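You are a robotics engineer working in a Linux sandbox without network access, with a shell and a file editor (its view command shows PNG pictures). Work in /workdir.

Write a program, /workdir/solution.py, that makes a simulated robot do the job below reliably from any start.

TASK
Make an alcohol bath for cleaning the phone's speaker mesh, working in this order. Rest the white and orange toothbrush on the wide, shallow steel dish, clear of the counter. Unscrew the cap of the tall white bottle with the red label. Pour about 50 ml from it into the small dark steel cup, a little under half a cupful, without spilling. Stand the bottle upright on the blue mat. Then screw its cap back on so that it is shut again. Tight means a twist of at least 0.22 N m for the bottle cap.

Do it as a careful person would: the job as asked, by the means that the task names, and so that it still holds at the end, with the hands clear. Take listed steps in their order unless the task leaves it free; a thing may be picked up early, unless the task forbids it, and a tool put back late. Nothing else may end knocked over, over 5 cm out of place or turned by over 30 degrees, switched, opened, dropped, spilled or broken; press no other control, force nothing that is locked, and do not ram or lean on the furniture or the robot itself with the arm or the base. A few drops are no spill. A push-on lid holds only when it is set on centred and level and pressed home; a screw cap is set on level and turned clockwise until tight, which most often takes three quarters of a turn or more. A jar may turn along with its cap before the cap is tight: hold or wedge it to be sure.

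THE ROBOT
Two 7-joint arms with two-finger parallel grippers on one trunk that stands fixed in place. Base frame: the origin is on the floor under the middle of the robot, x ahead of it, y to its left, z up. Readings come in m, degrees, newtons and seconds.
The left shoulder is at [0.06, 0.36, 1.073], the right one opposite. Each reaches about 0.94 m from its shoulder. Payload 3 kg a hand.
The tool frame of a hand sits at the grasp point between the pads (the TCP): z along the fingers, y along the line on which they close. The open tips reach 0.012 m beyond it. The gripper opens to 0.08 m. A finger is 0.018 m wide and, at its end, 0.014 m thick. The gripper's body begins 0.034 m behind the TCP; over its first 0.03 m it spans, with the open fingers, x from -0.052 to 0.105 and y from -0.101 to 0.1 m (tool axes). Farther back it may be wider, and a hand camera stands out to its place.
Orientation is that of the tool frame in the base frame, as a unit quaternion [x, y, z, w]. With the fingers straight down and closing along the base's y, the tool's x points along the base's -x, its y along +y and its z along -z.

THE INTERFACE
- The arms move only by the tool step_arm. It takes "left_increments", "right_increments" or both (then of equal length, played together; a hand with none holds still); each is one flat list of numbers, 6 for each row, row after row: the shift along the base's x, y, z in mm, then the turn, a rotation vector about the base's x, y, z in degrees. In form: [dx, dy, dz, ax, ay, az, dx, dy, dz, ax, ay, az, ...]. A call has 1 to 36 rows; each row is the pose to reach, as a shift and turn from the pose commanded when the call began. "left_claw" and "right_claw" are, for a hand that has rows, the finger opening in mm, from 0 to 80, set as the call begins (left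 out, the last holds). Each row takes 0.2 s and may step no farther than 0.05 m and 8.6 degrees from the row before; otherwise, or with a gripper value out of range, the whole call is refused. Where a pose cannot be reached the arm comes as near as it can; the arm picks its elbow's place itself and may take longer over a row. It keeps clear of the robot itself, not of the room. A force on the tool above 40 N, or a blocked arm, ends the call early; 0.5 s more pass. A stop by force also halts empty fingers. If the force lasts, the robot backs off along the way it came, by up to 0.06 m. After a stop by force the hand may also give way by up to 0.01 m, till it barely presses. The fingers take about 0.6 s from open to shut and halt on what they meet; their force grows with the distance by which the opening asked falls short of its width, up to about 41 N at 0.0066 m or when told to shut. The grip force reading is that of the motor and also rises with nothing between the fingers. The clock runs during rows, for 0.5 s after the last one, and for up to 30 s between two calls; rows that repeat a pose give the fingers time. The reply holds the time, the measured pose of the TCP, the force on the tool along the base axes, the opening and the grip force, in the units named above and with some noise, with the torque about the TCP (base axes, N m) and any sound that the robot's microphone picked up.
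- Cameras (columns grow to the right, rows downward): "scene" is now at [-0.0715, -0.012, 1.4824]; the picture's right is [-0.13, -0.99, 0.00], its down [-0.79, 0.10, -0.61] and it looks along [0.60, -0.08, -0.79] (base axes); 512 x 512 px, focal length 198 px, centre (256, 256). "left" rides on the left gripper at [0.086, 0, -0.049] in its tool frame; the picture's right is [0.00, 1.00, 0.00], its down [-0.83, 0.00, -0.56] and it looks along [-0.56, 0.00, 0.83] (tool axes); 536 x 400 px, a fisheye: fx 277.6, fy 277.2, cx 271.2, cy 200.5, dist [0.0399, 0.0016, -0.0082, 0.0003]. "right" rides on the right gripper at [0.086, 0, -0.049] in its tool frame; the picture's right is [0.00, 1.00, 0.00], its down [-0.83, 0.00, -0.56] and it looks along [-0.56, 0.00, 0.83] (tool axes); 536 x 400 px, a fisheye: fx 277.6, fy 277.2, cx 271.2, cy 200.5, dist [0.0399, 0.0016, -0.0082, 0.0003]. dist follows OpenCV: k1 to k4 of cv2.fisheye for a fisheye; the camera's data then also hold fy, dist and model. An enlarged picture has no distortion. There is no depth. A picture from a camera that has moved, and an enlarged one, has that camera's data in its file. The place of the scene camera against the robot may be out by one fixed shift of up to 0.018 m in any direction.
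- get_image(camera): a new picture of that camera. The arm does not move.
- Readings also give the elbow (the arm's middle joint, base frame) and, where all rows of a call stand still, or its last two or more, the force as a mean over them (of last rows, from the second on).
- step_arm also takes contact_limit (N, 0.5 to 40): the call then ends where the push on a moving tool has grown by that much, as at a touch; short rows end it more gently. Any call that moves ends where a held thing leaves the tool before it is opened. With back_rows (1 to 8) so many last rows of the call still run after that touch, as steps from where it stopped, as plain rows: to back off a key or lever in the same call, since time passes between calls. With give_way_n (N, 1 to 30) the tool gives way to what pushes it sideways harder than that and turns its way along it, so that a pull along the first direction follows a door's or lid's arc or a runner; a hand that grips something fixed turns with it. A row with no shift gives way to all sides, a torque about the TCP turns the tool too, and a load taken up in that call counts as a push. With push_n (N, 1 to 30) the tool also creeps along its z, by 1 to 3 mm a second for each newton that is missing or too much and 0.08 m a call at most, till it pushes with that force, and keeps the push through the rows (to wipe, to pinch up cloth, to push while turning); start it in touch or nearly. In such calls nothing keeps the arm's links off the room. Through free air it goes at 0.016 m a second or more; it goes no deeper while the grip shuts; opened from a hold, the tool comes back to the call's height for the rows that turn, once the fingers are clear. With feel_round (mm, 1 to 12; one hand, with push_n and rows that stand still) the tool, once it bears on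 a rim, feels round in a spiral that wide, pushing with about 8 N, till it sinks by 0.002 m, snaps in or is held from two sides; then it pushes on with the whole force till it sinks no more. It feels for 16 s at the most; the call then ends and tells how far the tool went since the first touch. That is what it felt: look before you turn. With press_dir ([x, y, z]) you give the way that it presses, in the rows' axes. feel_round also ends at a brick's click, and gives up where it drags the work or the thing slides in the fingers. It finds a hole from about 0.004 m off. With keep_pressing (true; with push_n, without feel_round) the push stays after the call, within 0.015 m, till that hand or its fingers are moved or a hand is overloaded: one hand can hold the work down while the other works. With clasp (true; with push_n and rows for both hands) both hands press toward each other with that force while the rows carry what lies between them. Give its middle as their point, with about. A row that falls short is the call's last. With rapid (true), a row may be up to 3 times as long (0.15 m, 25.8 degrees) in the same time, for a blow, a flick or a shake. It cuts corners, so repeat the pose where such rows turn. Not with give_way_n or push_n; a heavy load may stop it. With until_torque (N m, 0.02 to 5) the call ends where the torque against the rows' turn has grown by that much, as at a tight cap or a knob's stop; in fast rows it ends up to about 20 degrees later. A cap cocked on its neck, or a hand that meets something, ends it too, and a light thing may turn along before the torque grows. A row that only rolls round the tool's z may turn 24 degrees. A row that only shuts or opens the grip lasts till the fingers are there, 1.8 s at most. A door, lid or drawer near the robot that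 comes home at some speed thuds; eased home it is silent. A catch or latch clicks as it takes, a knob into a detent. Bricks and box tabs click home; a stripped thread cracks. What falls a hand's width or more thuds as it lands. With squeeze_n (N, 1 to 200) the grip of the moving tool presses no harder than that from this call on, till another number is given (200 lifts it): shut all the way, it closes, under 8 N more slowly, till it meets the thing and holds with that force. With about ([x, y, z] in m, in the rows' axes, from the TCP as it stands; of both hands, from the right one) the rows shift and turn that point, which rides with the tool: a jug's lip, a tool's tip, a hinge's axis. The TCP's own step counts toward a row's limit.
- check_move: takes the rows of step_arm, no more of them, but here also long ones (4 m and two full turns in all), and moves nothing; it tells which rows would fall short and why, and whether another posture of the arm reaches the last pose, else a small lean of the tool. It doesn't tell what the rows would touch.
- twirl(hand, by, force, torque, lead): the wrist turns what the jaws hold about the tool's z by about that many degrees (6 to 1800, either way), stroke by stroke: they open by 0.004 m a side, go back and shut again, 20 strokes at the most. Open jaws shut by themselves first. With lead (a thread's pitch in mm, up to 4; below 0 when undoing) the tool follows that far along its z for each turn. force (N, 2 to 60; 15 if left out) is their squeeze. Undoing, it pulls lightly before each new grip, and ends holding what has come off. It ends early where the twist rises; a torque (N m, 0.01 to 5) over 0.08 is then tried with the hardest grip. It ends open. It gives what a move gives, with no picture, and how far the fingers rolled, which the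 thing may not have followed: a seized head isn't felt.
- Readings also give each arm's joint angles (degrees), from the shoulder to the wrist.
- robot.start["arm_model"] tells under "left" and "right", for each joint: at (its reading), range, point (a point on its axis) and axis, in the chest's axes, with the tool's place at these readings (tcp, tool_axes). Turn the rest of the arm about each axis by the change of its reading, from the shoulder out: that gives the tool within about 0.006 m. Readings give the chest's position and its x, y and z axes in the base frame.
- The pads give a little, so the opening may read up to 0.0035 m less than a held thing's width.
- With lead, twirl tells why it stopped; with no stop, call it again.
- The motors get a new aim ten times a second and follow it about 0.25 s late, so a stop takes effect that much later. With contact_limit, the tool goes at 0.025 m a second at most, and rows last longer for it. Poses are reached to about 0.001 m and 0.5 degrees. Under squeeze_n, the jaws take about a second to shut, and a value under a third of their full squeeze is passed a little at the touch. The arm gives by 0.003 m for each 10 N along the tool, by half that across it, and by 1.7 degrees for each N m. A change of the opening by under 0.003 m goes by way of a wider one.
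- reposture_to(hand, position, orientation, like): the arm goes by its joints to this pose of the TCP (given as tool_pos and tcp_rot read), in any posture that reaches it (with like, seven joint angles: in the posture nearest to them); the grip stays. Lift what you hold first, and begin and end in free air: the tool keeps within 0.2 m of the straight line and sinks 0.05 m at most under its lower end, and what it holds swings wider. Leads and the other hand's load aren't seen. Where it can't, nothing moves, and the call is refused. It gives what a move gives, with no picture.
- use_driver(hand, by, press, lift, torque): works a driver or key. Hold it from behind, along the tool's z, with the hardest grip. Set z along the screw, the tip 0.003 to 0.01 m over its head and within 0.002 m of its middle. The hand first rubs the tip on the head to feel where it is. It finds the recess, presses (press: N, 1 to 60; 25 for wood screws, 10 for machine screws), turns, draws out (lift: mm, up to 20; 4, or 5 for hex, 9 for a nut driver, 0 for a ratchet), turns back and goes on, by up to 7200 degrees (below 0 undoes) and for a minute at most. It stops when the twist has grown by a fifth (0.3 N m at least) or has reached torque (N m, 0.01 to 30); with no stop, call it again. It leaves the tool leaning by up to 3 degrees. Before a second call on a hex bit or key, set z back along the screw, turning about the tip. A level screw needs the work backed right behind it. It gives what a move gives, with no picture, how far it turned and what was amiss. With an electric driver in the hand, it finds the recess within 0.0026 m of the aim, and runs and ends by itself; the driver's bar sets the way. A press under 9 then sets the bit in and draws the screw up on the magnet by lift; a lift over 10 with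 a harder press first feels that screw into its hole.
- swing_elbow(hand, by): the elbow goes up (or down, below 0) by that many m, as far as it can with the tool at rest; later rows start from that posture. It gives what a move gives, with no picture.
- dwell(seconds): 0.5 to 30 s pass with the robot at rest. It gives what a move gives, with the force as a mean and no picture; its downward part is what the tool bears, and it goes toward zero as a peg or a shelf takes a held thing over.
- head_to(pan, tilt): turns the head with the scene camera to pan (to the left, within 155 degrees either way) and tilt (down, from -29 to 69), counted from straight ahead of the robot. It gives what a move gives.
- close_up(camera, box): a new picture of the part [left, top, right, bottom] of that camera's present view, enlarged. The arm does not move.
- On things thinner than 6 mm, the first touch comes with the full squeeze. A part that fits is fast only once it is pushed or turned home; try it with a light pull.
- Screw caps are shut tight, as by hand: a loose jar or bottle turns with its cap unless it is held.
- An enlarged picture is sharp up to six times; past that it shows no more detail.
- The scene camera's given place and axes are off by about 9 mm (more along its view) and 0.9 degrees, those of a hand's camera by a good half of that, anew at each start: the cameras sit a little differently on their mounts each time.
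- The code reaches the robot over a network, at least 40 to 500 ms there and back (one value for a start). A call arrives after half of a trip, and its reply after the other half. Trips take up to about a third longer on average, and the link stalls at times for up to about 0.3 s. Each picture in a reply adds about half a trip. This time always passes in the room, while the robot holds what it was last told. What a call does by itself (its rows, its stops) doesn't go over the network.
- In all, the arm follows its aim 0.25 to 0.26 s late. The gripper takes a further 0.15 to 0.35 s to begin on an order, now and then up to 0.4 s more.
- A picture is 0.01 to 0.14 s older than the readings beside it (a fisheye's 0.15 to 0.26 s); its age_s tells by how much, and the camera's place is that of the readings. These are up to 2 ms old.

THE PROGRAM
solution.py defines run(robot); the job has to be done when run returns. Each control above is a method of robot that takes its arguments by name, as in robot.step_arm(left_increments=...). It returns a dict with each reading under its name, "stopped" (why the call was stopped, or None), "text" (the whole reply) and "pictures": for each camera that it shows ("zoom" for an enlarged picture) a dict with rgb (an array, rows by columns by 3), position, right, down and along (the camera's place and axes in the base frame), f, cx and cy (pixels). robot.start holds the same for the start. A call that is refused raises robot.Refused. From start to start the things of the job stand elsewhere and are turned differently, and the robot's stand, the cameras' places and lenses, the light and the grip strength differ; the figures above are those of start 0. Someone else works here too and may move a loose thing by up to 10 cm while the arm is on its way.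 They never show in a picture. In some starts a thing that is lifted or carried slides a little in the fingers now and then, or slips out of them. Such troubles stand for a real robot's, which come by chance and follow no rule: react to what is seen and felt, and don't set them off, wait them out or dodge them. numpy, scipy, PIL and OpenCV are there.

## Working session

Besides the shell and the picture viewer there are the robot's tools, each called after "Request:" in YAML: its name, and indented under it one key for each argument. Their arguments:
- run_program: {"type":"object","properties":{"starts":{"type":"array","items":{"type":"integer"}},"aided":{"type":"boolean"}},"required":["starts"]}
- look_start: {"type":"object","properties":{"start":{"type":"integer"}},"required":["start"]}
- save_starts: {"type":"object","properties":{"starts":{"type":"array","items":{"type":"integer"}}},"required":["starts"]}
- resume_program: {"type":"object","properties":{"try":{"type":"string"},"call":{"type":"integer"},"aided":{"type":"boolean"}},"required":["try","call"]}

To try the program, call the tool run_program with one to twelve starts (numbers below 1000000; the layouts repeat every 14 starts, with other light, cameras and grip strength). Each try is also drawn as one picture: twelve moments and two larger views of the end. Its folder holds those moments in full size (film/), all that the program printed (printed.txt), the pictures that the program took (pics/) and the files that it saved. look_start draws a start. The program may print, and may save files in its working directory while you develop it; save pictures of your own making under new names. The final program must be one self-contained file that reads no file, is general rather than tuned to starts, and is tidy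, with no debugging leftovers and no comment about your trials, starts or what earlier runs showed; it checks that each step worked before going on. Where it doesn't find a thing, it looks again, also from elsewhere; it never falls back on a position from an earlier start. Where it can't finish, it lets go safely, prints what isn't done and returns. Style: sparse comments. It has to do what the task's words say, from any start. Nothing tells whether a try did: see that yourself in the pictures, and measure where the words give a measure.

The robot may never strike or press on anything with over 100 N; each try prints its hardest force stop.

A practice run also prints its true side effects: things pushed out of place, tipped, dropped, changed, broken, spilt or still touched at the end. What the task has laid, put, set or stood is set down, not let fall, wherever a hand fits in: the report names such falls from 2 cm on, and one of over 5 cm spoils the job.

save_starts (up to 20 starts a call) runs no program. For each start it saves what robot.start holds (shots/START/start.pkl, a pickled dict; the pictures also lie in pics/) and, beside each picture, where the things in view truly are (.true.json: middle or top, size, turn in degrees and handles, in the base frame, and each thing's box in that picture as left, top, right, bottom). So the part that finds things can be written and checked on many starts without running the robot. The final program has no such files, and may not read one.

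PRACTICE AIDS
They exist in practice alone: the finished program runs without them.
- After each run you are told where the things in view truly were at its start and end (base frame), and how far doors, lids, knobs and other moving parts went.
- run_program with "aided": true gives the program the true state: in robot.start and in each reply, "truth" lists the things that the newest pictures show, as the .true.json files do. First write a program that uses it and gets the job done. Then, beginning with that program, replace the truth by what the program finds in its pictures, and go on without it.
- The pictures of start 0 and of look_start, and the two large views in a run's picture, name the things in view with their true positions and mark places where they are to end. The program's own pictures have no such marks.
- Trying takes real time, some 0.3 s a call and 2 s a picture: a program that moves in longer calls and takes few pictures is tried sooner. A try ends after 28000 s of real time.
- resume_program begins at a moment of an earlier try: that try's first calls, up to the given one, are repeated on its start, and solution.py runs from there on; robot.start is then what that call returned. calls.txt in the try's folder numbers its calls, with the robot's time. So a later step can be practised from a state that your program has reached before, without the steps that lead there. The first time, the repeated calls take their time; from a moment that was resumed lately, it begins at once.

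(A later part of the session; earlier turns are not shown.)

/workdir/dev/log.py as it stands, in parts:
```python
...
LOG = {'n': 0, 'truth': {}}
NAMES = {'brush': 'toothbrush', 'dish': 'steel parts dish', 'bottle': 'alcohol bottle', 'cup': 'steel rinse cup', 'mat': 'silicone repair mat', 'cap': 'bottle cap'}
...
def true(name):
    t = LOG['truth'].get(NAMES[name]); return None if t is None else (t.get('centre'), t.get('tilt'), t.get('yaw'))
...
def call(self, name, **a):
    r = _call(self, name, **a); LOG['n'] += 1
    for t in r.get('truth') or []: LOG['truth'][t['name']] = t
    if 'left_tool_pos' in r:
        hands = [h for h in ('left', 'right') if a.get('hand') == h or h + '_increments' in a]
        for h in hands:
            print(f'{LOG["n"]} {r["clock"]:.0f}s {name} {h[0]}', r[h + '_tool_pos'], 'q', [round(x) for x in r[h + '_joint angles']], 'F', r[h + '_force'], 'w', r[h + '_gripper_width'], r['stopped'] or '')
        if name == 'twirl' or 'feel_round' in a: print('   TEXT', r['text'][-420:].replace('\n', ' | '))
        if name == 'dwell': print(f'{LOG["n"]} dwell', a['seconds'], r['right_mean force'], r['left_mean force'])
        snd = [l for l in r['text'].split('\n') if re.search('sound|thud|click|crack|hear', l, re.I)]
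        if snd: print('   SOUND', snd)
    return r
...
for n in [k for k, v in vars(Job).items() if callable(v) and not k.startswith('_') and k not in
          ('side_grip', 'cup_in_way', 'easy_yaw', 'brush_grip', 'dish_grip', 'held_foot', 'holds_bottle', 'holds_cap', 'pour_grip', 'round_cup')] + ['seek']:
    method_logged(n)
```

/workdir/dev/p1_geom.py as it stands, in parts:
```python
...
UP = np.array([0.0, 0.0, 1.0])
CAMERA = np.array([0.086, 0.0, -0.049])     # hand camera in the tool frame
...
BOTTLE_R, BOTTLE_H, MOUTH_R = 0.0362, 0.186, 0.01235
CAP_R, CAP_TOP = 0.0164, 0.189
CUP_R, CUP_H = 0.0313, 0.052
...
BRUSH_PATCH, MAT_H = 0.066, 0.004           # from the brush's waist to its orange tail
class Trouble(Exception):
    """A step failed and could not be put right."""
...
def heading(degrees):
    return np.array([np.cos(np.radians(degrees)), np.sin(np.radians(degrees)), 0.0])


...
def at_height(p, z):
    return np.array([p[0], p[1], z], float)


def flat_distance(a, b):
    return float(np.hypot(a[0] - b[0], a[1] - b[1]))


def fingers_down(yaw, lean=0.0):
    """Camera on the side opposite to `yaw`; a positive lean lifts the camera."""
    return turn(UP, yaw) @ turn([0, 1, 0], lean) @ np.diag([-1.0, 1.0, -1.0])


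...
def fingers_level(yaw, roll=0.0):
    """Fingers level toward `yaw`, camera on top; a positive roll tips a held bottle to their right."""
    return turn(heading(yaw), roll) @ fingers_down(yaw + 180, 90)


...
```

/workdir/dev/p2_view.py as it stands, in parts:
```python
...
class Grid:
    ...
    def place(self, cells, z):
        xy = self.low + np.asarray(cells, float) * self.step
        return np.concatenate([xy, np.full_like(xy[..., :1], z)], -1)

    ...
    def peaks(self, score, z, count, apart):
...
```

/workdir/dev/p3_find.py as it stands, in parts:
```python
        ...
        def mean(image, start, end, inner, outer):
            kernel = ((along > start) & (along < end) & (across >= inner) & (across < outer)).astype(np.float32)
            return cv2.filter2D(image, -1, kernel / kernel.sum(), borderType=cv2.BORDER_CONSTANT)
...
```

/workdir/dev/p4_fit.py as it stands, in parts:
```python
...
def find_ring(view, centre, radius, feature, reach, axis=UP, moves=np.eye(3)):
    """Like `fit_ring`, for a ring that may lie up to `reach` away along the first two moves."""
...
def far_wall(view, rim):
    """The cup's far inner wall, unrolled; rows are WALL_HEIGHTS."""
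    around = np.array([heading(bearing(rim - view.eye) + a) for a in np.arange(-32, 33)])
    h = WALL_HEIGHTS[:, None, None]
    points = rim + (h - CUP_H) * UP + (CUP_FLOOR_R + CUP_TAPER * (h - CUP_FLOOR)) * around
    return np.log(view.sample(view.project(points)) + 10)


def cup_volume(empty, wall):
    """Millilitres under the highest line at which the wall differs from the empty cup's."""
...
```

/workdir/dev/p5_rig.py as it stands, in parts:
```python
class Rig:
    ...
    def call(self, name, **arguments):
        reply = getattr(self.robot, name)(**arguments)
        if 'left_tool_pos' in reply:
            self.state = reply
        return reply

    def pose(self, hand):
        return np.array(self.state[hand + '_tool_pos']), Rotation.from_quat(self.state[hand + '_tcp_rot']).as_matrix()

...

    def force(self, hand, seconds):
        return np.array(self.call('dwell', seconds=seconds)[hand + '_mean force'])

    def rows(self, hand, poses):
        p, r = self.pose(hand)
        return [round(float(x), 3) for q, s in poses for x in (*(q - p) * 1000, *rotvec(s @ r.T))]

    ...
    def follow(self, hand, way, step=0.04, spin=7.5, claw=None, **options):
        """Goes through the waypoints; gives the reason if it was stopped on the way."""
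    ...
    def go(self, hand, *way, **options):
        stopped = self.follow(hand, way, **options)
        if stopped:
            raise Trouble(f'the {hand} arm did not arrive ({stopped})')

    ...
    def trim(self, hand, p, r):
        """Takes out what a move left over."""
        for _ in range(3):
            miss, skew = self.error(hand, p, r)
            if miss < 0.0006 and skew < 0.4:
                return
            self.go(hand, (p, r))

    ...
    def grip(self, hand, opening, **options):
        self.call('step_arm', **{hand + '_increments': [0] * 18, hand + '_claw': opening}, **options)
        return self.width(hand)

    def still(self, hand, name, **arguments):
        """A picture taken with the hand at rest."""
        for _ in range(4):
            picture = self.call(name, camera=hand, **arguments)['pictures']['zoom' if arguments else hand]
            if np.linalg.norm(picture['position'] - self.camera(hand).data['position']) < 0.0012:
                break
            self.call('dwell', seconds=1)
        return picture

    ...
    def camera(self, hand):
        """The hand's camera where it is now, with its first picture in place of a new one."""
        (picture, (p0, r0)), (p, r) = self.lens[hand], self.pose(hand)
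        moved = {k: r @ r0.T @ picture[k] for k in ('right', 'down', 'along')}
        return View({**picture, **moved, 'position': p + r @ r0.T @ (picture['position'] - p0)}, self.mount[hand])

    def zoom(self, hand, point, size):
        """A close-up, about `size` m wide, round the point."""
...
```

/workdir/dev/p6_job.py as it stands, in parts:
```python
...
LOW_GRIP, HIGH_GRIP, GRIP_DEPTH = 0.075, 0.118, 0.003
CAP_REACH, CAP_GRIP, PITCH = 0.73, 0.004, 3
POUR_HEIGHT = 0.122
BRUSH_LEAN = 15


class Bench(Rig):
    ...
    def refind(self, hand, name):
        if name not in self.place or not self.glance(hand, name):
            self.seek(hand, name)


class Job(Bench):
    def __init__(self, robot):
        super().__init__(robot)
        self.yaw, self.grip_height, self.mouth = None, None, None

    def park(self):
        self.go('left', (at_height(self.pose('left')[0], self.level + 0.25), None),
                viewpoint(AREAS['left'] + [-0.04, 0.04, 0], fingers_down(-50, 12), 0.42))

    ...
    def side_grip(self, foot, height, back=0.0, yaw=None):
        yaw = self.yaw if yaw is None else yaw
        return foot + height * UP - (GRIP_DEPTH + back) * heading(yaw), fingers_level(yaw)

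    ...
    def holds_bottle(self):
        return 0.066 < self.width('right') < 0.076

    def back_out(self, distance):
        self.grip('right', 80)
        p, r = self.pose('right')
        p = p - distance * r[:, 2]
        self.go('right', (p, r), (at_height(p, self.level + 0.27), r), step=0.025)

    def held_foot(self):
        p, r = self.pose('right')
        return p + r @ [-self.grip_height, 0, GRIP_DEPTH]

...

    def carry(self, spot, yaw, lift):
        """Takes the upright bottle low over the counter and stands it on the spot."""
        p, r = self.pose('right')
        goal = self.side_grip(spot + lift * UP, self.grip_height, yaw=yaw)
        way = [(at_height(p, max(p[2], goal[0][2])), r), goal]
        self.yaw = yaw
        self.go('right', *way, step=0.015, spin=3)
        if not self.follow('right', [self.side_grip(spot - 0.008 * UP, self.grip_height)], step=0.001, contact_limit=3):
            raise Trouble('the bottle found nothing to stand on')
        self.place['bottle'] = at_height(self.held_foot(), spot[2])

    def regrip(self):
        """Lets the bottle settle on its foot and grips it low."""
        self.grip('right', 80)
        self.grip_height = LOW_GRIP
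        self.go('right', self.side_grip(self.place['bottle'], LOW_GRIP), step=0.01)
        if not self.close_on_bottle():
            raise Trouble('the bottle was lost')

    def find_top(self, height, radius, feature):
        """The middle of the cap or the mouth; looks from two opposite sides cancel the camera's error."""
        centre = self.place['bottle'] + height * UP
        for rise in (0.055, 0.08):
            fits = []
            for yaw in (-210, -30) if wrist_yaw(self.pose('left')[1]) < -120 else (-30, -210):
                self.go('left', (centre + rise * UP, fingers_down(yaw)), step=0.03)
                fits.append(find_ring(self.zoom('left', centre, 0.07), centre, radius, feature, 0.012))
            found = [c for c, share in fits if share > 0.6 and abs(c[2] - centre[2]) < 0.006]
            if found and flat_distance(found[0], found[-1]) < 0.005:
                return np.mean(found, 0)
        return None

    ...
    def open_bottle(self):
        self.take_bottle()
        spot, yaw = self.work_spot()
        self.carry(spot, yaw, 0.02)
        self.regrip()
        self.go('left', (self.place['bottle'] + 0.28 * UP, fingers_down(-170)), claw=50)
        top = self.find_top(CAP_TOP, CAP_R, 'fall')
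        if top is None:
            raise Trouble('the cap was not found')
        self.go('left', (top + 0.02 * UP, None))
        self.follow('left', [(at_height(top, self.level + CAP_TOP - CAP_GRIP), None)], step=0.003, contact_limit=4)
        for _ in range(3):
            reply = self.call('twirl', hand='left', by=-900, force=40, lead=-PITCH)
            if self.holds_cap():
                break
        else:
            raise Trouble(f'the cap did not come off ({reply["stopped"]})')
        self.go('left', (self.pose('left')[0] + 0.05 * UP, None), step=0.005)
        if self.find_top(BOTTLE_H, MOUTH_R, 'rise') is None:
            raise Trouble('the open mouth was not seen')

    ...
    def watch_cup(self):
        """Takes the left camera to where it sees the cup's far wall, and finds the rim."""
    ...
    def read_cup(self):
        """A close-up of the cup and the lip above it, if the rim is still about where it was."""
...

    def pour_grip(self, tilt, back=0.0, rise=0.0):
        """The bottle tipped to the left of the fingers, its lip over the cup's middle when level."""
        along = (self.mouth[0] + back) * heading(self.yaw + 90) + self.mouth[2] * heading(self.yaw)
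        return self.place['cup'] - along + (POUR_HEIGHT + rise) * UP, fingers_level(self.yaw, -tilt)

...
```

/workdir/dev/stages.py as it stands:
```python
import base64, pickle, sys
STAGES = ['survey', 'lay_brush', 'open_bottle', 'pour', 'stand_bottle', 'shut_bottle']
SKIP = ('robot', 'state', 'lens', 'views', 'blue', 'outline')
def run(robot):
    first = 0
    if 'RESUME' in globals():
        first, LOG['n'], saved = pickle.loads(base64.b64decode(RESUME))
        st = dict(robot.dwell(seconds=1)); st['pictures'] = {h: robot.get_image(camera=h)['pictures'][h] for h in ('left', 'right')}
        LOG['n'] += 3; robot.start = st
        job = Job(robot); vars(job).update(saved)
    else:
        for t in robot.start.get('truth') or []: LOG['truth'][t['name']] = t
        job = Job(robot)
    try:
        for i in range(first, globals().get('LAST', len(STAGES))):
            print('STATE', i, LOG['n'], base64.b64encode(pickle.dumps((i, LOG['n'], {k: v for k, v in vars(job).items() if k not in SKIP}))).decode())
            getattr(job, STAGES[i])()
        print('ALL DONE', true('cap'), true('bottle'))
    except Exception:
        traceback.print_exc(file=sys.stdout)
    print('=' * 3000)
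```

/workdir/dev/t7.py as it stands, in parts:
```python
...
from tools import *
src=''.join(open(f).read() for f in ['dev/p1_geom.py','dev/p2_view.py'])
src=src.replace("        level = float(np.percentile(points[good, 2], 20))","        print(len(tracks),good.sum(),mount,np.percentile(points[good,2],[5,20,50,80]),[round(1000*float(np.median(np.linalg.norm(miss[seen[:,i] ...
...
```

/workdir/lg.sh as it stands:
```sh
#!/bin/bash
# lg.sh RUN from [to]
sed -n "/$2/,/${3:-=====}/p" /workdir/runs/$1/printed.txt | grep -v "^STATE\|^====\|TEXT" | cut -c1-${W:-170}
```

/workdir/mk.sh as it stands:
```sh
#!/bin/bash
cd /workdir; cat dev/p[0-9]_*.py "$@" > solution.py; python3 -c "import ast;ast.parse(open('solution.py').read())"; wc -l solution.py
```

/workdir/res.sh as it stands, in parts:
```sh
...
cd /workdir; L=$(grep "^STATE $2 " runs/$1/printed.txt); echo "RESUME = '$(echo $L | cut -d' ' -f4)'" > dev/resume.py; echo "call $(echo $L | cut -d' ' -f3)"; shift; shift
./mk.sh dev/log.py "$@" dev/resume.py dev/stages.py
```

```bash
cd /workdir && python3 - <<'EOF'
import re
s=open('dev/p5_rig.py').read()
s=s.replace('''        for _ in range(4):
            picture = self.call(name, camera=hand, **arguments)['pictures']['zoom' if arguments else hand]
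            if np.linalg.norm(picture['position'] - self.camera(hand).data['position']) < 0.0012:
                break
            self.call('dwell', seconds=1)
''','''        before = self.camera(hand).data
        for _ in range(4):
            picture = self.call(name, camera=hand, **arguments)['pictures']['zoom' if arguments else hand]
            if np.linalg.norm(picture['position'] - before['position']) < 0.0012:
                break
            before = picture
            self.wait(1)
''')
s=s.replace('''    def force(self, hand, seconds):
        return np.array(self.call('dwell', seconds=seconds)[hand + '_mean force'])
''','''    def wait(self, seconds):
        """Rests, and gives the weight that the right hand bore meanwhile."""
        return -self.call('dwell', seconds=seconds)['right_mean force'][2]
''')
open('dev/p5_rig.py','w').write(s)

s=open('dev/p6_job.py').read()
s=s.replace('''POUR_HEIGHT = 0.122
BRUSH_LEAN = 15
''','''POUR_YAW, POUR_HEIGHT, OVER_CUP = 40, 0.12, 0.062
DOSE, ML_WEIGHT = 50, 0.0077                                        # ml, and N for each
BRUSH_LEAN, MAT_YAW = 15, 75
''')
i=s.index('    def carry(self'); j=s.index('    def find_top(')
s=s[:i]+'''    def carry(self, foot, yaw):
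        """Moves the upright bottle; one that brushes something has slid down, and is lifted by more."""
        for _ in range(4):
            goal = self.side_grip(foot, self.grip_height, yaw=yaw)
            stopped = self.follow('right', [goal], step=0.012, spin=2.5, contact_limit=5)
            self.check_bottle()
            if not stopped:
                self.yaw = yaw
                return
            self.grip_height += 0.012
            self.go('right', (self.pose('right')[0] + 0.012 * UP, None), step=0.005)
        raise Trouble(f'the bottle could not be carried ({stopped})')

    def check_bottle(self):
        if not self.holds_bottle():
            raise Trouble('the bottle slipped out of the fingers')

    def lift(self, height):
        foot = at_height(self.held_foot(), self.level + height)
        self.go('right', self.side_grip(foot, self.grip_height), step=0.008)
        self.check_bottle()

    def set_down(self, spot):
        """Stands the bottle on the spot below it, lets it settle on its foot and grips it again low."""
        self.follow('right', [self.side_grip(spot - 0.03 * UP, self.grip_height)], step=0.002, contact_limit=3)
        if self.wait(1) > 1.2:
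            self.follow('right', [(self.pose('right')[0] - 0.004 * UP, None)], step=0.001, contact_limit=3)
        self.place['bottle'] = at_height(self.held_foot(), spot[2])
        self.grip('right', 80)
        self.grip_height = LOW_GRIP
        self.go('right', self.side_grip(self.place['bottle'], LOW_GRIP), step=0.01)
        self.grip('right', 0)
        self.check_bottle()

'''+s[j:]
s=s.replace('''        self.carry(spot, yaw, 0.02)
        self.regrip()
''','''        self.lift(0.03)
        self.carry(spot + 0.03 * UP, yaw)
        self.set_down(spot)
''')
i=s.index('    def pour_grip(')
s=s[:i]+'''    def pour_grip(self, tilt, back=0.0):
        """The bottle tipped to the left of the fingers; at no `back` its lip is over the cup's middle when level."""
        along = (self.mouth[0] + 0.003 + back) * heading(POUR_YAW + 90) + self.mouth[2] * heading(POUR_YAW)
        rise = max(back / 2, (self.grip_height - 0.09) * np.cos(np.radians(tilt)))
        return self.place['cup'] - along + (POUR_HEIGHT + rise) * UP, fingers_level(POUR_YAW, -tilt)

    def find_mouth(self, view=None):
        """Notes where the mouth sits in the right hand, in case the bottle has slid or turned."""
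        p, r = self.pose('right')
        mouth, reach = p + r @ self.mouth, 0.008 if view else 0.04
        view = view or self.zoom('left', mouth, 0.12)
        mouth, share = find_ring(view, mouth, MOUTH_R, 'rise', reach, r[:, 0], r.T[[0, 2]])
        if share > 0.4:
            self.mouth = (mouth - p) @ r
            self.grip_height = BOTTLE_H - self.mouth[0]
        return share > 0.4

    def on_aim(self, view):
        """True if the close-up shows the cup, and the mouth where it pours into it."""
        return bool(view) and self.find_mouth(view) and flat_distance(self.pour_grip(90)[0], self.pose('right')[0]) < 0.006

    def round_cup(self, order=1):
        """Carries the bottle behind the cup, from its left to its right or back."""
        spots = [self.place['cup'] + 0.125 * heading(a) for a in (60, 25, -10)] + [self.pour_grip(0, 0.03)[0]]
        for spot in spots[::order]:
            self.carry(at_height(spot, self.level + OVER_CUP), POUR_YAW)

    def tip_up(self):
        self.go('right', self.pour_grip(60, 0.02), self.pour_grip(0, 0.03), step=0.01, spin=4)
        self.check_bottle()

    def aim(self, tilt):
        """Tips the bottle to just short of pouring, checking cup and mouth on the way."""
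        for _ in range(4):
            self.watch_cup()
            self.carry(at_height(self.pour_grip(0, 0.03)[0], self.level + OVER_CUP), POUR_YAW)
            if not self.read_cup():
                continue
            self.go('right', self.pour_grip(tilt - 12, 0.02), spin=4)
            if self.find_mouth() and self.read_cup():
                self.go('right', self.pour_grip(tilt), step=0.008, spin=2)
                self.trim('right', *self.pour_grip(tilt))
                view = self.read_cup()
                if self.on_aim(view):
                    return view
            self.tip_up()
        raise Trouble('the bottle could not be brought over the cup')

    def tip(self, tilt):
        self.call('step_arm', right_increments=self.rows('right', [self.pour_grip(tilt)]))

    def gauge(self, view, empty):
        return cup_volume(empty, far_wall(view, self.place['cup'] + CUP_H * UP))

    def run_out(self, tilt, empty, full):
        """Tips on by small steps till the cup holds the dose; the weight guards against a misread level."""
        weights, levels = [], []
        while tilt < 110:
            weights.append(self.wait(1))
            view = self.read_cup()
            if not self.on_aim(view):
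                break
            ml = max(self.gauge(view, empty), (full - np.mean(weights[-4:])) / ML_WEIGHT - 20 - 20 / len(weights))
            levels.append(ml)
            gain = np.clip(ml - levels[max(len(levels) - 2, 0)], 0, 8)
            if ml + gain >= DOSE:
                break
            if len(levels) > 1 and gain < 2:
                tilt += 1.5 if ml < 4 else 0.5
                self.tip(tilt)
                levels = levels[-1:] if ml < 4 else []
        self.tip(tilt - 6)
        return tilt

    def pour(self):
        self.mouth = np.array([BOTTLE_H - LOW_GRIP, 0, GRIP_DEPTH])
        self.go('left', (self.pose('left')[0] + 0.04 * UP, None))
        self.watch_cup()
        self.lift(OVER_CUP)
        self.round_cup()
        tilt = float(np.interp(self.wait(5), [2.6, 5], [81, 40]))
        empty = far_wall(self.aim(tilt), self.place['cup'] + CUP_H * UP)
        full = (self.wait(30) + self.wait(30)) / 2
        for _ in range(5):
            tilt = self.run_out(tilt, empty, full)
            felt = (full - self.wait(30)) / ML_WEIGHT
            view = self.read_cup()
            if not self.on_aim(view):
                self.tip_up()
                view = self.aim(tilt - 6)
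            seen = self.gauge(view, empty)
            self.poured = seen if abs(seen - felt) < 15 else felt
            if self.poured > DOSE - 5:
                break
            self.tip(tilt)
        self.tip_up()
        if abs(self.poured - DOSE) > 15:
            raise Trouble(f'the cup holds about {self.poured:.0f} ml')

    # The mat

    def mat_spot(self):
        self.park()
        self.refind('left', 'mat')
        grid, inside = self.blue
        points = grid.points(self.level)
        worth = np.minimum(inside, 0.055) - 0.15 * np.linalg.norm(points - self.place['mat'], axis=-1)
        worth += 0.5 * np.minimum(np.linalg.norm(points - self.place['dish'], axis=-1), 0.2)
        return grid.peaks(worth, self.level + MAT_H / 2, 1, 0.01)[0][0]

    def stand_bottle(self):
        self.round_cup(-1)
        spot = self.mat_spot()
        self.carry(spot + 0.035 * UP, MAT_YAW)
        self.set_down(spot)

    def seat_cap(self, mouth):
        """Lowers the cap over the neck, feeling round for it if it lands on the rim."""
        r, rim = fingers_down(-120), mouth + (CAP_H - CAP_GRIP) * UP
        self.go('left', (mouth + 0.055 * UP, r), (rim + 0.008 * UP, r), step=0.02)
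        self.trim('left', rim + 0.008 * UP, r)
        self.follow('left', [(rim - 0.012 * UP, r)], step=0.001, contact_limit=3)
        if self.pose('left')[0][2] > rim[2] - 0.003:
            self.call('step_arm', left_increments=[0] * 12, push_n=5, feel_round=4)
        self.grip('left', 44)

    def shut_bottle(self):
        self.go('left', (self.place['bottle'] + 0.28 * UP, None))
        mouth = self.find_top(BOTTLE_H, MOUTH_R, 'rise')
        if mouth is None:
            raise Trouble('the mouth was not found')
        self.seat_cap(mouth)
        shut = mouth + (CAP_TOP - BOTTLE_H) * UP
        self.follow('left', [(shut + (0.007 - CAP_GRIP) * UP, None)], step=0.002, contact_limit=3)
        for _ in range(3):
            reply = self.call('twirl', hand='left', by=1080, force=30, torque=0.35, lead=PITCH)
            if 'torque asked' in (reply['stopped'] or ''):
                break
        else:
            raise Trouble(f'the cap did not come tight ({reply["stopped"]})')
        self.grip('left', 55)
        self.go('left', (self.pose('left')[0] + 0.05 * UP, None), step=0.01)
        top = self.find_top(CAP_TOP, CAP_R, 'fall')
        if top is None or top[2] > shut[2] + 0.003:
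            raise Trouble('the cap does not sit home')
        self.park()
        self.back_out(0.07)
'''
s=s.replace("        self.yaw, self.grip_height, self.mouth = None, None, None\n","        self.yaw, self.grip_height, self.mouth, self.poured = None, None, None, 0\n")
open('dev/p6_job.py','w').write(s)
s=open('dev/p1_geom.py').read()
s=s.replace("CAP_R, CAP_TOP = 0.0164, 0.189","CAP_R, CAP_H, CAP_TOP = 0.0164, 0.019, 0.189")
open('dev/p1_geom.py','w').write(s)
s=open('dev/log.py').read()
s=s.replace("    if 'left_tool_pos' in r:\n","""    if name == 'get_image':
        h = a['camera']; p, R = self.pose(h); print('   CAM', h, ((r['pictures'][h]['position'] - p) @ R * 1000).round(1))
    if 'left_tool_pos' in r:
""")
s=s.replace("'pour_grip', 'round_cup')","'pour_grip', 'check_bottle', 'read_cup', 'on_aim', 'gauge')")
s=s.replace("r['text'][-420:].replace","r['text'].split('head pan')[-1].replace")
open('dev/log.py','w').write(s)
EOF
cat > dev/x_dose.py <<'EOF'
_run_out = Job.run_out
def run_out(self, tilt, empty, full):
    global DOSE
    def weigh():
        w = np.mean([self.wait(30) for _ in range(10)]); v = self.gauge(self.read_cup(), empty); print('CAL', round(w, 4), round(v, 1))
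    weigh()
    for DOSE in (14, 50, 95):
        tilt = _run_out(self, tilt, empty, full)
        weigh()
        self.tip(tilt)
    self.tip(tilt - 6)
    return tilt
Job.run_out = run_out
EOF
./mk.sh dev/log.py dev/x_dose.py dev/stages.py
```

```text
1251 solution.py
```

Request:
run_program:
  starts: [0]
  aided: true

```text
start 0: the program ran to its end; ended at 1825 s after 271 calls; force stops 0; side effects: none; picture: runs/013_start0/film.png
truly, at the start (base frame, m): toothbrush middle [0.556, 0.033, 0.809], turned -113.0 degrees; steel parts dish middle [0.85, 0.11, 0.821], turned -90.0 degrees; alcohol bottle middle [0.545, -0.196, 0.893], turned -27.0 degrees; steel rinse cup middle [0.573, -0.346, 0.826], turned -151.0 degrees; silicone repair mat middle [0.628, 0.137, 0.802], turned -90.0 degrees; bottle cap middle [0.545, -0.196, 0.98], turned -27.0 degrees; sim tray middle [0.721, 0.136, 0.803], turned -100.0 degrees; pink swivel cap middle [0.755, 0.123, 0.808], turned to -0.0 degrees (shut 0.0, open 360.0); phone back cover middle [0.73, 0.223, 0.808], turned 94.0 degrees; pry pick middle [0.621, 0.243, 0.802], turned -80.0 degrees; pink screwdriver middle [0.748, 0.068, 0.806], turned 83.0 degrees; tape roll middle [0.808, 0.004, 0.816], turned -31.0 degrees; black wrapper middle [0.687, -0.199, 0.8]; glue tube middle [0.758, -0.049, 0.809], turned -165.0 degrees; microfibre cloth middle [0.687, -0.125, 0.805]; used display pouch middle [0.668, 0.387, 0.806], turned 169.0 degrees
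truly, at the end (base frame, m): toothbrush middle [0.875, 0.096, 0.835], turned 162.0 degrees; steel parts dish middle [0.85, 0.11, 0.821], turned -90.0 degrees; alcohol bottle middle [0.632, 0.135, 0.895], turned -2.0 degrees; steel rinse cup middle [0.573, -0.346, 0.826], turned -151.0 degrees; silicone repair mat middle [0.628, 0.137, 0.802], turned -90.0 degrees; bottle cap middle [0.632, 0.135, 0.982], turned 152.0 degrees; sim tray middle [0.721, 0.136, 0.803], turned -100.0 degrees; sim card middle [0.721, 0.137, 0.803], turned -101.0 degrees; pink screwdriver middle [0.748, 0.068, 0.806], turned 83.0 degrees; pink swivel cap middle [0.755, 0.123, 0.808], turned to -0.0 degrees (shut 0.0, open 360.0); glue tube middle [0.758, -0.049, 0.809], turned -165.0 degrees; pry pick middle [0.621, 0.243, 0.802], turned -80.0 degrees; tape roll middle [0.808, 0.004, 0.816], turned -31.0 degrees; phone back cover middle [0.73, 0.223, 0.808], turned 94.0 degrees; microfibre cloth middle [0.687, -0.125, 0.805]; old battery middle [0.74, -0.132, 0.802], turned -124.0 degrees
truly, parts that move: pink swivel cap turns from 0 (shut) to 360 (open) degrees: -0 at the start, -0 to -0 on the way, -0 at the end
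================================================================================================================================================================================================================================================================================================================================================================================================================================================================================================================================================================================================================================================================================================================================================================================================================================================================================================================================================================================================================================================================================================================================================================================================================================================================================================================================================================================================================================================================================================================================================================================================================================================================================================================================================================================================================================================================================================================================================================================================================================================================================================================================================================================================================================================================================================================================================================================================================================================================================================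===================================================================================================
```

```bash
cd /workdir && grep "CAM" runs/013_start0/printed.txt | sed -n '9,30p' | tr '\n' ';'; echo; W=150 ./lg.sh 013_start0 'STATE 3' | grep -v "^<< [a-z_]* None\|find_ring\|^>> find_mouth\|<< find_mouth True\|^>> tip \|CAM\|dwell 30" | sed 's/step_arm //' | head -190; grep TEXT runs/013_start0/printed.txt
```

```text
   CAM right [ 85.2   0.6 -50.5];   CAM left [ 85.7   0.3 -48.7];   CAM right [ 85.3   0.6 -50.1];   CAM left [ 86.1  -0.2 -49.2];   CAM left [ 86.3   0.2 -48.8];   CAM left [ 86.3  -0.2 -48.9];   CAM left [ 86.5  -0.1 -48.8];   CAM left [ 86.   -0.3 -49. ];   CAM right [ 85.3   0.8 -50.1];   CAM right [ 85.3   0.8 -50.2];   CAM right [ 87.    0.2 -48. ];   CAM right [ 87.1   0.4 -47.8];   CAM right [ 86.7   0.4 -47.4];   CAM right [ 86.6   0.4 -47.4];   CAM right [ 86.8   0.5 -47.9];   CAM right [ 86.8   0.5 -47.9];   CAM left [ 86.   -0.  -49.1];   CAM left [ 85.9   0.3 -48.7];   CAM left [ 86.    0.1 -48.7];
>> pour ()
78 192s l [0.5508, -0.1482, 1.0811] q [18, 35, 41, 75, -23, 78, -152] F [0.5, 0.8, -0.8] w 0.0318 
>> watch_cup ()
79 198s l [0.5358, -0.1486, 1.16] q [16, 14, 31, 98, 11, 47, -40] F [1.0, 0.1, -0.4] w 0.0318 
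  SPOT cup True [ 0.572  -0.343   0.7991] true ([0.573, -0.346, 0.826], 0, -151.0) ERR [-1.  3.]
>> lift (0.0620)
82 202s r [0.5487, -0.1526, 0.936] q [10, 12, 2, 151, 146, 75, 9] F [0.0, -0.3, -3.2] w 0.0707 
>> round_cup ()
>> carry ([ 0.6358 -0.238   0.8611],40)
83 208s r [0.6342, -0.2388, 0.9358] q [4, 19, -3, 139, 138, 74, 16] F [1.0, -0.1, -2.3] w 0.0707 
>> carry ([ 0.6866 -0.2934  0.8611],40)
84 212s r [0.6841, -0.2956, 0.9367] q [0, 24, -6, 130, 132, 74, 21] F [-0.9, 0.1, -1.7] w 0.0707 
>> carry ([ 0.6964 -0.3679  0.8611],40)
85 217s r [0.6936, -0.3696, 0.9347] q [-5, 27, -10, 126, 125, 78, 25] F [0.7, -0.4, -3.0] w 0.0707 
>> carry ([ 0.6636 -0.4584  0.8611],40)
86 222s r [0.6608, -0.46, 0.9367] q [-10, 27, -17, 127, 116, 85, 28] F [-0.1, -1.0, -1.7] w 0.0707 
87 dwell 5 [0.08, 0.07, -2.37] [0.03, -0.03, -0.2]
>> aim (81.0000)
>> watch_cup ()
88 229s l [0.5347, -0.1484, 1.1599] q [16, 13, 31, 98, 11, 47, -40] F [-0.2, -0.2, 1.3] w 0.0318 
  SPOT cup True [ 0.5728 -0.3437  0.7991] true ([0.573, -0.346, 0.826], 0, -151.0) ERR [-0.2  2.3]
>> carry ([ 0.6634 -0.458   0.8611],40)
91 232s r [0.6609, -0.46, 0.9362] q [-10, 28, -17, 126, 116, 85, 27] F [-0.4, 0.3, -2.1] w 0.0707 
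93 237s r [0.6587, -0.4503, 0.9299] q [-6, 28, -20, 128, 118, 86, -42] F [0.0, -0.7, -2.9] w 0.0707 
96 242s r [0.6437, -0.4357, 0.9199] q [-3, 28, -22, 130, 119, 88, -56] F [0.0, 0.9, -2.6] w 0.0707 
97 243s r [0.6438, -0.4347, 0.9182] q [-3, 28, -22, 131, 120, 88, -57] F [0.3, 0.3, -1.4] w 0.0707 
98 244s r [0.6445, -0.4358, 0.9189] q [-3, 28, -22, 131, 119, 87, -56] F [0.7, -0.4, -2.4] w 0.0707 
99 246s r [0.6437, -0.4348, 0.9193] q [-3, 28, -22, 131, 119, 88, -56] F [0.2, 0.0, -2.5] w 0.0707 
<< aim <<run_path>.View object at 0x7fece6747cd0>
   [113] cup_volume 0.0000
CAL 2.423 0.0
>> run_out (81.0000,arr,2.4100)
114 dwell 1 [0.17, -0.16, -2.67] [-0.08, 0.23, 0.0]
   [115] cup_volume 0.0000
116 dwell 1 [-0.13, -0.12, -2.42] [0.01, 0.1, -0.03]
   [117] cup_volume 0.0000
118 622s r [0.6447, -0.4358, 0.9188] q [-3, 28, -22, 130, 119, 88, -57] F [-0.4, 0.3, -2.2] w 0.0707 
119 dwell 1 [0.41, 0.14, -2.48] [0.19, -0.01, -0.07]
   [120] cup_volume 0.0000
121 626s r [0.6446, -0.436, 0.9187] q [-3, 28, -22, 131, 119, 88, -60] F [-0.9, -0.2, -2.2] w 0.0707 
122 dwell 1 [-0.08, -0.01, -2.29] [-0.1, 0.11, 0.08]
   [123] cup_volume 0.0000
124 629s r [0.6448, -0.4354, 0.9192] q [-3, 28, -22, 131, 119, 88, -61] F [0.1, -0.5, -2.0] w 0.0707 
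125 dwell 1 [-0.32, -0.03, -2.54] [-0.1, -0.05, -0.04]
   [126] cup_volume 0.0000
127 632s r [0.6437, -0.4361, 0.9195] q [-3, 28, -22, 131, 119, 88, -62] F [0.4, 0.0, -2.2] w 0.0707 
128 dwell 1 [-0.09, 0.02, -2.41] [-0.04, 0.09, -0.07]
   [129] cup_volume 0.0000
130 636s r [0.6447, -0.4362, 0.9189] q [-3, 29, -22, 130, 119, 89, -63] F [-0.5, -0.3, -2.2] w 0.0707 
131 dwell 1 [0.02, 0.3, -2.26] [0.15, 0.01, -0.04]
   [132] cup_volume 3.9951
133 dwell 1 [0.0, 0.0, -2.29] [0.17, -0.15, -0.09]
   [134] cup_volume 9.1813
135 642s r [0.644, -0.4351, 0.9189] q [-3, 28, -22, 131, 120, 88, -58] F [0.3, 0.0, -2.4] w 0.0707 
<< run_out 88.5000
   [146] cup_volume 15.0094
CAL 2.294 15.0
147 951s r [0.6437, -0.4365, 0.9197] q [-3, 28, -22, 130, 119, 88, -63] F [0.5, 0.2, -1.8] w 0.0707 
>> run_out (88.5000,arr,2.4100)
148 dwell 1 [-0.2, -0.09, -1.96] [0.07, -0.11, -0.08]
   [149] cup_volume 19.1304
150 dwell 1 [-0.09, 0.18, -2.11] [0.05, -0.12, 0.01]
   [151] cup_volume 23.2855
152 dwell 1 [0.15, -0.01, -2.28] [-0.23, -0.16, -0.02]
   [153] cup_volume 25.6752
154 dwell 1 [-0.2, -0.15, -2.29] [0.01, 0.08, -0.08]
   [155] cup_volume 26.8743
156 961s r [0.6446, -0.4355, 0.9187] q [-3, 28, -22, 131, 119, 88, -64] F [0.9, -0.1, -2.2] w 0.0707 
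157 dwell 1 [-0.06, -0.15, -2.06] [0.08, 0.01, -0.01]
   [158] cup_volume 33.5194
159 dwell 1 [0.15, 0.06, -2.31] [-0.03, 0.2, -0.25]
   [160] cup_volume 37.7924
161 dwell 1 [0.03, -0.06, -2.38] [0.03, 0.01, 0.13]
   [162] cup_volume 41.4826
163 dwell 1 [-0.12, 0.2, -2.1] [0.06, -0.04, 0.04]
   [164] cup_volume 43.3372
165 972s r [0.6445, -0.4356, 0.9187] q [-2, 28, -22, 131, 119, 88, -64] F [-0.7, 1.2, -2.0] w 0.0707 
166 dwell 1 [0.12, 0.01, -2.03] [0.15, -0.02, -0.02]
   [167] cup_volume 44.5772
168 dwell 1 [-0.15, 0.14, -2.27] [-0.15, 0.27, 0.07]
   [169] cup_volume 44.5772
170 977s r [0.6434, -0.4364, 0.919] q [-3, 28, -22, 131, 119, 88, -65] F [0.3, -0.1, -2.0] w 0.0707 
171 dwell 1 [-0.07, -0.11, -2.28] [0.06, 0.17, -0.19]
   [172] cup_volume 47.6895
173 dwell 1 [0.07, -0.06, -2.02] [-0.11, -0.13, 0.03]
   [174] cup_volume 49.5655
175 983s r [0.6444, -0.4362, 0.9192] q [-3, 28, -22, 130, 119, 88, -59] F [-0.7, 0.2, -2.2] w 0.0707 
<< run_out 90.0000
   [186] cup_volume 50.8197
CAL 2.033 50.8
187 1293s r [0.6444, -0.4358, 0.9197] q [-3, 28, -22, 131, 119, 88, -65] F [0.6, 0.6, -2.1] w 0.0707 
>> run_out (90.0000,arr,2.4100)
188 dwell 1 [0.05, -0.08, -2.11] [-0.05, -0.01, -0.06]
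   [189] cup_volume 53.9676
190 dwell 1 [0.14, 0.24, -2.03] [-0.05, -0.03, -0.1]
   [191] cup_volume 55.8650
192 1298s r [0.6444, -0.436, 0.9188] q [-3, 28, -22, 130, 119, 88, -66] F [0.2, 0.0, -1.0] w 0.0707 
193 dwell 1 [0.09, 0.01, -2.01] [0.09, -0.18, -0.18]
   [194] cup_volume 63.5189
195 dwell 1 [-0.06, 0.19, -1.83] [0.02, -0.01, -0.22]
   [196] cup_volume 67.3847
197 dwell 1 [-0.23, 0.13, -2.06] [0.02, -0.2, -0.42]
   [198] cup_volume 69.9763
199 dwell 1 [0.08, -0.05, -1.75] [-0.17, -0.12, -0.17]
   [200] cup_volume 71.9275
201 1309s r [0.6437, -0.4347, 0.9197] q [-3, 28, -22, 131, 119, 88, -66] F [-0.2, -0.4, -2.1] w 0.0706 
202 dwell 1 [-0.15, 0.01, -1.97] [0.09, -0.27, -0.01]
   [203] cup_volume 75.1941
204 dwell 1 [0.07, -0.13, -1.92] [0.19, 0.28, -0.15]
   [205] cup_volume 75.8496
206 1314s r [0.645, -0.436, 0.919] q [-3, 28, -22, 130, 119, 88, -67] F [0.8, 0.4, -1.8] w 0.0706 
207 dwell 1 [-0.07, -0.04, -1.89] [-0.12, -0.17, 0.02]
   [208] cup_volume 82.4445
209 dwell 1 [-0.02, 0.2, -1.95] [0.14, -0.05, -0.19]
   [210] cup_volume 85.7692
211 dwell 1 [0.19, -0.19, -1.73] [0.19, 0.07, -0.06]
   [212] cup_volume 87.7728
213 dwell 1 [0.2, 0.0, -1.53] [-0.06, 0.12, -0.12]
   [214] cup_volume 89.1122
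215 1325s r [0.6441, -0.4351, 0.9198] q [-2, 28, -22, 131, 119, 88, -67] F [0.8, -0.2, -1.4] w 0.0706 
216 dwell 1 [-0.18, -0.06, -1.66] [0.03, -0.17, 0.0]
   [217] cup_volume 93.1479
218 dwell 1 [-0.22, 0.01, -1.77] [0.02, 0.22, 0.21]
   [219] cup_volume 95.1757
220 1330s r [0.6442, -0.4361, 0.9194] q [-3, 28, -22, 131, 119, 88, -61] F [0.5, 0.3, -1.6] w 0.0706 
<< run_out 92.0000
   [231] cup_volume 96.5312
CAL 1.693 96.5
232 1640s r [0.6442, -0.4363, 0.9193] q [-3, 28, -22, 131, 119, 88, -67] F [0.4, -0.3, -1.8] w 0.0706 
233 1641s r [0.6442, -0.4363, 0.9196] q [-4, 28, -21, 131, 119, 88, -61] F [-0.9, -0.2, -1.0] w 0.0706 
   [235] cup_volume 98.5699
>> tip_up ()
236 1678s r [0.6637, -0.4583, 0.9351] q [-10, 28, -16, 126, 116, 85, 28] F [0.1, -0.1, -2.0] w 0.0706 
>> stand_bottle ()
>> round_cup (-1)
>> carry ([ 0.6636 -0.4584  0.8611],40)
237 1680s r [0.6616, -0.4607, 0.9351] q [-10, 28, -16, 126, 116, 85, 28] F [-0.3, -0.7, -1.6] w 0.0706 
>> carry ([ 0.6963 -0.3675  0.8611],40)
238 1685s r [0.6938, -0.3688, 0.9362] q [-4, 27, -10, 126, 125, 77, 25] F [-0.5, -0.6, -1.0] w 0.0706 
>> carry ([ 0.6865 -0.2929  0.8611],40)
239 1690s r [0.6845, -0.2965, 0.9354] q [0, 24, -6, 130, 132, 74, 21] F [-0.1, -0.5, -0.8] w 0.0706 
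>> carry ([ 0.6357 -0.2375  0.8611],40)
240 1694s r [0.6332, -0.2389, 0.9363] q [3, 19, -2, 139, 139, 73, 15] F [-0.1, -0.2, -1.3] w 0.0706 
>> mat_spot ()
>> park ()
241 1698s l [0.5469, 0.2235, 1.1238] q [2, -3, 16, 112, -6, 81, -31] F [0.7, 0.0, 0.2] w 0.0318 
  SPOT mat True [0.629  0.137  0.7991] true ([0.628, 0.137, 0.802], 0, -90.0) ERR [ 1. -0.]
<< mat_spot [0.6275 0.137  0.8011]
>> carry ([0.6275 0.137  0.8361],75)
243 1715s r [0.6261, 0.1344, 0.9109] q [24, 42, 10, 102, 128, 61, 23] F [-0.4, 0.2, -1.7] w 0.0706 
>> set_down ([0.6275 0.137  0.8011])
244 1720s r [0.6267, 0.1338, 0.8766] q [24, 47, 10, 100, 128, 62, 21] F [0.2, -0.7, -0.4] w 0.0706 stopped in row 21 (right hand): the force 
245 dwell 1 [-0.14, -0.01, 0.04] [0.15, -0.01, 0.0]
246 1723s r [0.6267, 0.1337, 0.8766] q [24, 47, 10, 100, 128, 62, 21] F [-0.7, -0.2, 0.4] w 0.0801 
247 1725s r [0.6267, 0.1337, 0.8766] q [24, 47, 10, 100, 128, 62, 21] F [-0.3, -0.5, 0.8] w 0.0801 
248 1726s r [0.6271, 0.1336, 0.8767] q [24, 47, 10, 99, 128, 62, 21] F [-0.3, -0.9, 2.8] w 0.0705 
>> shut_bottle ()
249 1729s l [0.6266, 0.1366, 1.0818] q [7, 18, 18, 92, -11, 82, -22] F [0.6, -0.7, 0.5] w 0.0318 
>> find_top (0.1860,0.0123,rise)
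250 1731s l [0.6283, 0.1372, 1.0413] q [6, 13, 17, 107, -4, 60, -6] F [-0.3, 0.5, 0.5] w 0.0318 
252 1738s l [0.6271, 0.1358, 1.0424] q [-8, 14, 31, 107, -8, 61, -160] F [-0.5, 0.3, 0.2] w 0.0318 
253 1740s l [0.6283, 0.1372, 1.0421] q [-10, 14, 34, 107, -9, 62, -183] F [-0.1, 0.2, -0.4] w 0.0318 
<< find_top [0.6277 0.1362 0.9875]
>> seat_cap ([0.6277 0.1362 0.9875])
255 1744s l [0.6273, 0.1363, 1.0109] q [-1, 15, 24, 109, -7, 57, -94] F [-1.0, -0.3, 0.7] w 0.0318 
256 1746s l [0.628, 0.1363, 1.0103] q [-1, 15, 24, 110, -7, 56, -94] F [0.3, 0.0, -0.1] w 0.0318 
257 1749s l [0.6277, 0.1368, 1.0018] q [-1, 16, 24, 110, -8, 55, -93] F [-0.3, -0.4, 0.6] w 0.0318 stopped in row 12 (left hand): the force o
258 1767s l [0.628, 0.1367, 0.9891] q [0, 17, 23, 111, -8, 54, -93] F [0.2, 0.0, 0.2] w 0.0318 stopped in row 2 (left hand): it sank and bear
259 1769s l [0.628, 0.1368, 0.989] q [0, 17, 23, 111, -8, 54, -93] F [-0.4, -0.3, 0.2] w 0.0439 
260 1771s l [0.6286, 0.1356, 0.9925] q [0, 16, 23, 110, -8, 55, -93] F [0.1, 0.2, 0.6] w 0.0439 
261 1800s twirl l [0.6269, 0.1355, 0.9901] q [-3, 17, 27, 111, -9, 54, -124] F [0.3, 0.3, 0.4] w 0.0493 the twist at the wrist rose to the torque aske
262 1802s l [0.6269, 0.1356, 0.9901] q [-3, 17, 27, 111, -9, 54, -124] F [-0.4, -0.5, -0.5] w 0.0551 
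263 1804s l [0.6274, 0.1358, 1.04] q [-4, 14, 27, 107, -7, 61, -125] F [0.6, -0.3, -0.4] w 0.0551 
>> find_top (0.1890,0.0164,fall)
264 1808s l [0.6269, 0.1367, 1.0456] q [-9, 14, 33, 107, -8, 61, -183] F [0.1, 0.3, 0.2] w 0.0551 
266 1814s l [0.6271, 0.1371, 1.0447] q [5, 12, 18, 107, -4, 61, -27] F [-0.4, 0.0, 0.0] w 0.0551 
267 1816s l [0.6277, 0.1356, 1.0451] q [7, 12, 16, 107, -4, 61, -6] F [-0.5, 0.7, -0.5] w 0.0551 
<< find_top [0.6278 0.1365 0.9911]
>> park ()
269 1819s l [0.5472, 0.2246, 1.1241] q [4, -3, 14, 113, -6, 81, -31] F [-0.4, -0.1, 0.8] w 0.0551 
>> back_out (0.0700)
270 1821s r [0.6271, 0.1337, 0.8767] q [24, 47, 10, 99, 128, 62, 21] F [0.7, -0.7, -0.5] w 0.0797 
271 1824s r [0.6099, 0.0656, 1.0679] q [17, 18, 12, 117, 122, 58, 35] F [-0.6, 0.1, 0.3] w 0.0797 
ALL DONE ([0.632, 0.135, 0.982], 0, 152.0) ([0.632, 0.135, 0.895], 0, -2.0)
   TEXT , tilt: [-7.4, 52.5] | fingers rolled: -271.0 | strokes: 4 | stopped: it has come off its thread and is still held
   TEXT , tilt: [-7.4, 52.5] | stopped in row 2 (left hand): it sank and bears again, or is held from two sides; the commanded pose is now the measured one
   TEXT , tilt: [-7.4, 52.5] | fingers rolled: 232.0 | strokes: 4 | stopped: the twist at the wrist rose to the torque asked for
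```

```bash
cd /workdir
python3 - <<'EOF'
s=open('dev/log.py').read()
s=s.replace("""    for t in r.get('truth') or []: LOG['truth'][t['name']] = t
    if name""","""    for t in r.get('truth') or []:
        o = LOG.setdefault('shown', {}).get(t['name'])
        if t['name'] in NAMES.values() and (o is None or np.linalg.norm(np.array(o['centre']) - t['centre']) > 0.0015):
            LOG['shown'][t['name']] = t
            if o: print('   TRUE', t['name'], t['centre'], 'tilt', t.get('tilt'))
        LOG['truth'][t['name']] = t
    if name""")
s=s.replace("print('   CAM', h, ((r['pictures'][h]['position'] - p) @ R * 1000).round(1))","print('   CAM', h, ((r['pictures'][h]['position'] - p) @ R * 1000).round(1), ((r['pictures'][h]['position'] - p - R @ CAMERA) * 1000).round(1))")
open('dev/log.py','w').write(s)
s=open('dev/stages.py').read()
s=s.replace("print('ALL DONE', true('cap'), true('bottle'))","print('ALL DONE', true('cap'), true('bottle'), 'poured', job.poured)")
open('dev/stages.py','w').write(s)
s=open('dev/p6_job.py').read()
s=s.replace("shut + (0.007 - CAP_GRIP) * UP","shut + (0.002 - CAP_GRIP) * UP")
open('dev/p6_job.py','w').write(s)
EOF
cat > sum.sh <<'EOF'
#!/bin/bash
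# sum.sh RUNPREFIX : short account of each try
for d in /workdir/runs/$1*; do echo "## $(basename $d)"; grep -E "^ALL DONE|Trouble|Refused|Error|SOUND|fell short|^>> (seek|tip_up|aim|take_bottle|pick_brush|seat_cap|fetch|put_brush)|left the|blocked|slipp|above 40|TEXT" $d/printed.txt | sed 's/, tilt: \[[^]]*\] |//; s/; the commanded.*//; s/^>> //; s/ ()//; s/ (\[.*//' | cut -c1-${W:-150} | tr '\n' ';' ; echo; done
EOF
chmod +x sum.sh; ./mk.sh dev/log.py dev/stages.py
```

```text
1243 solution.py
```

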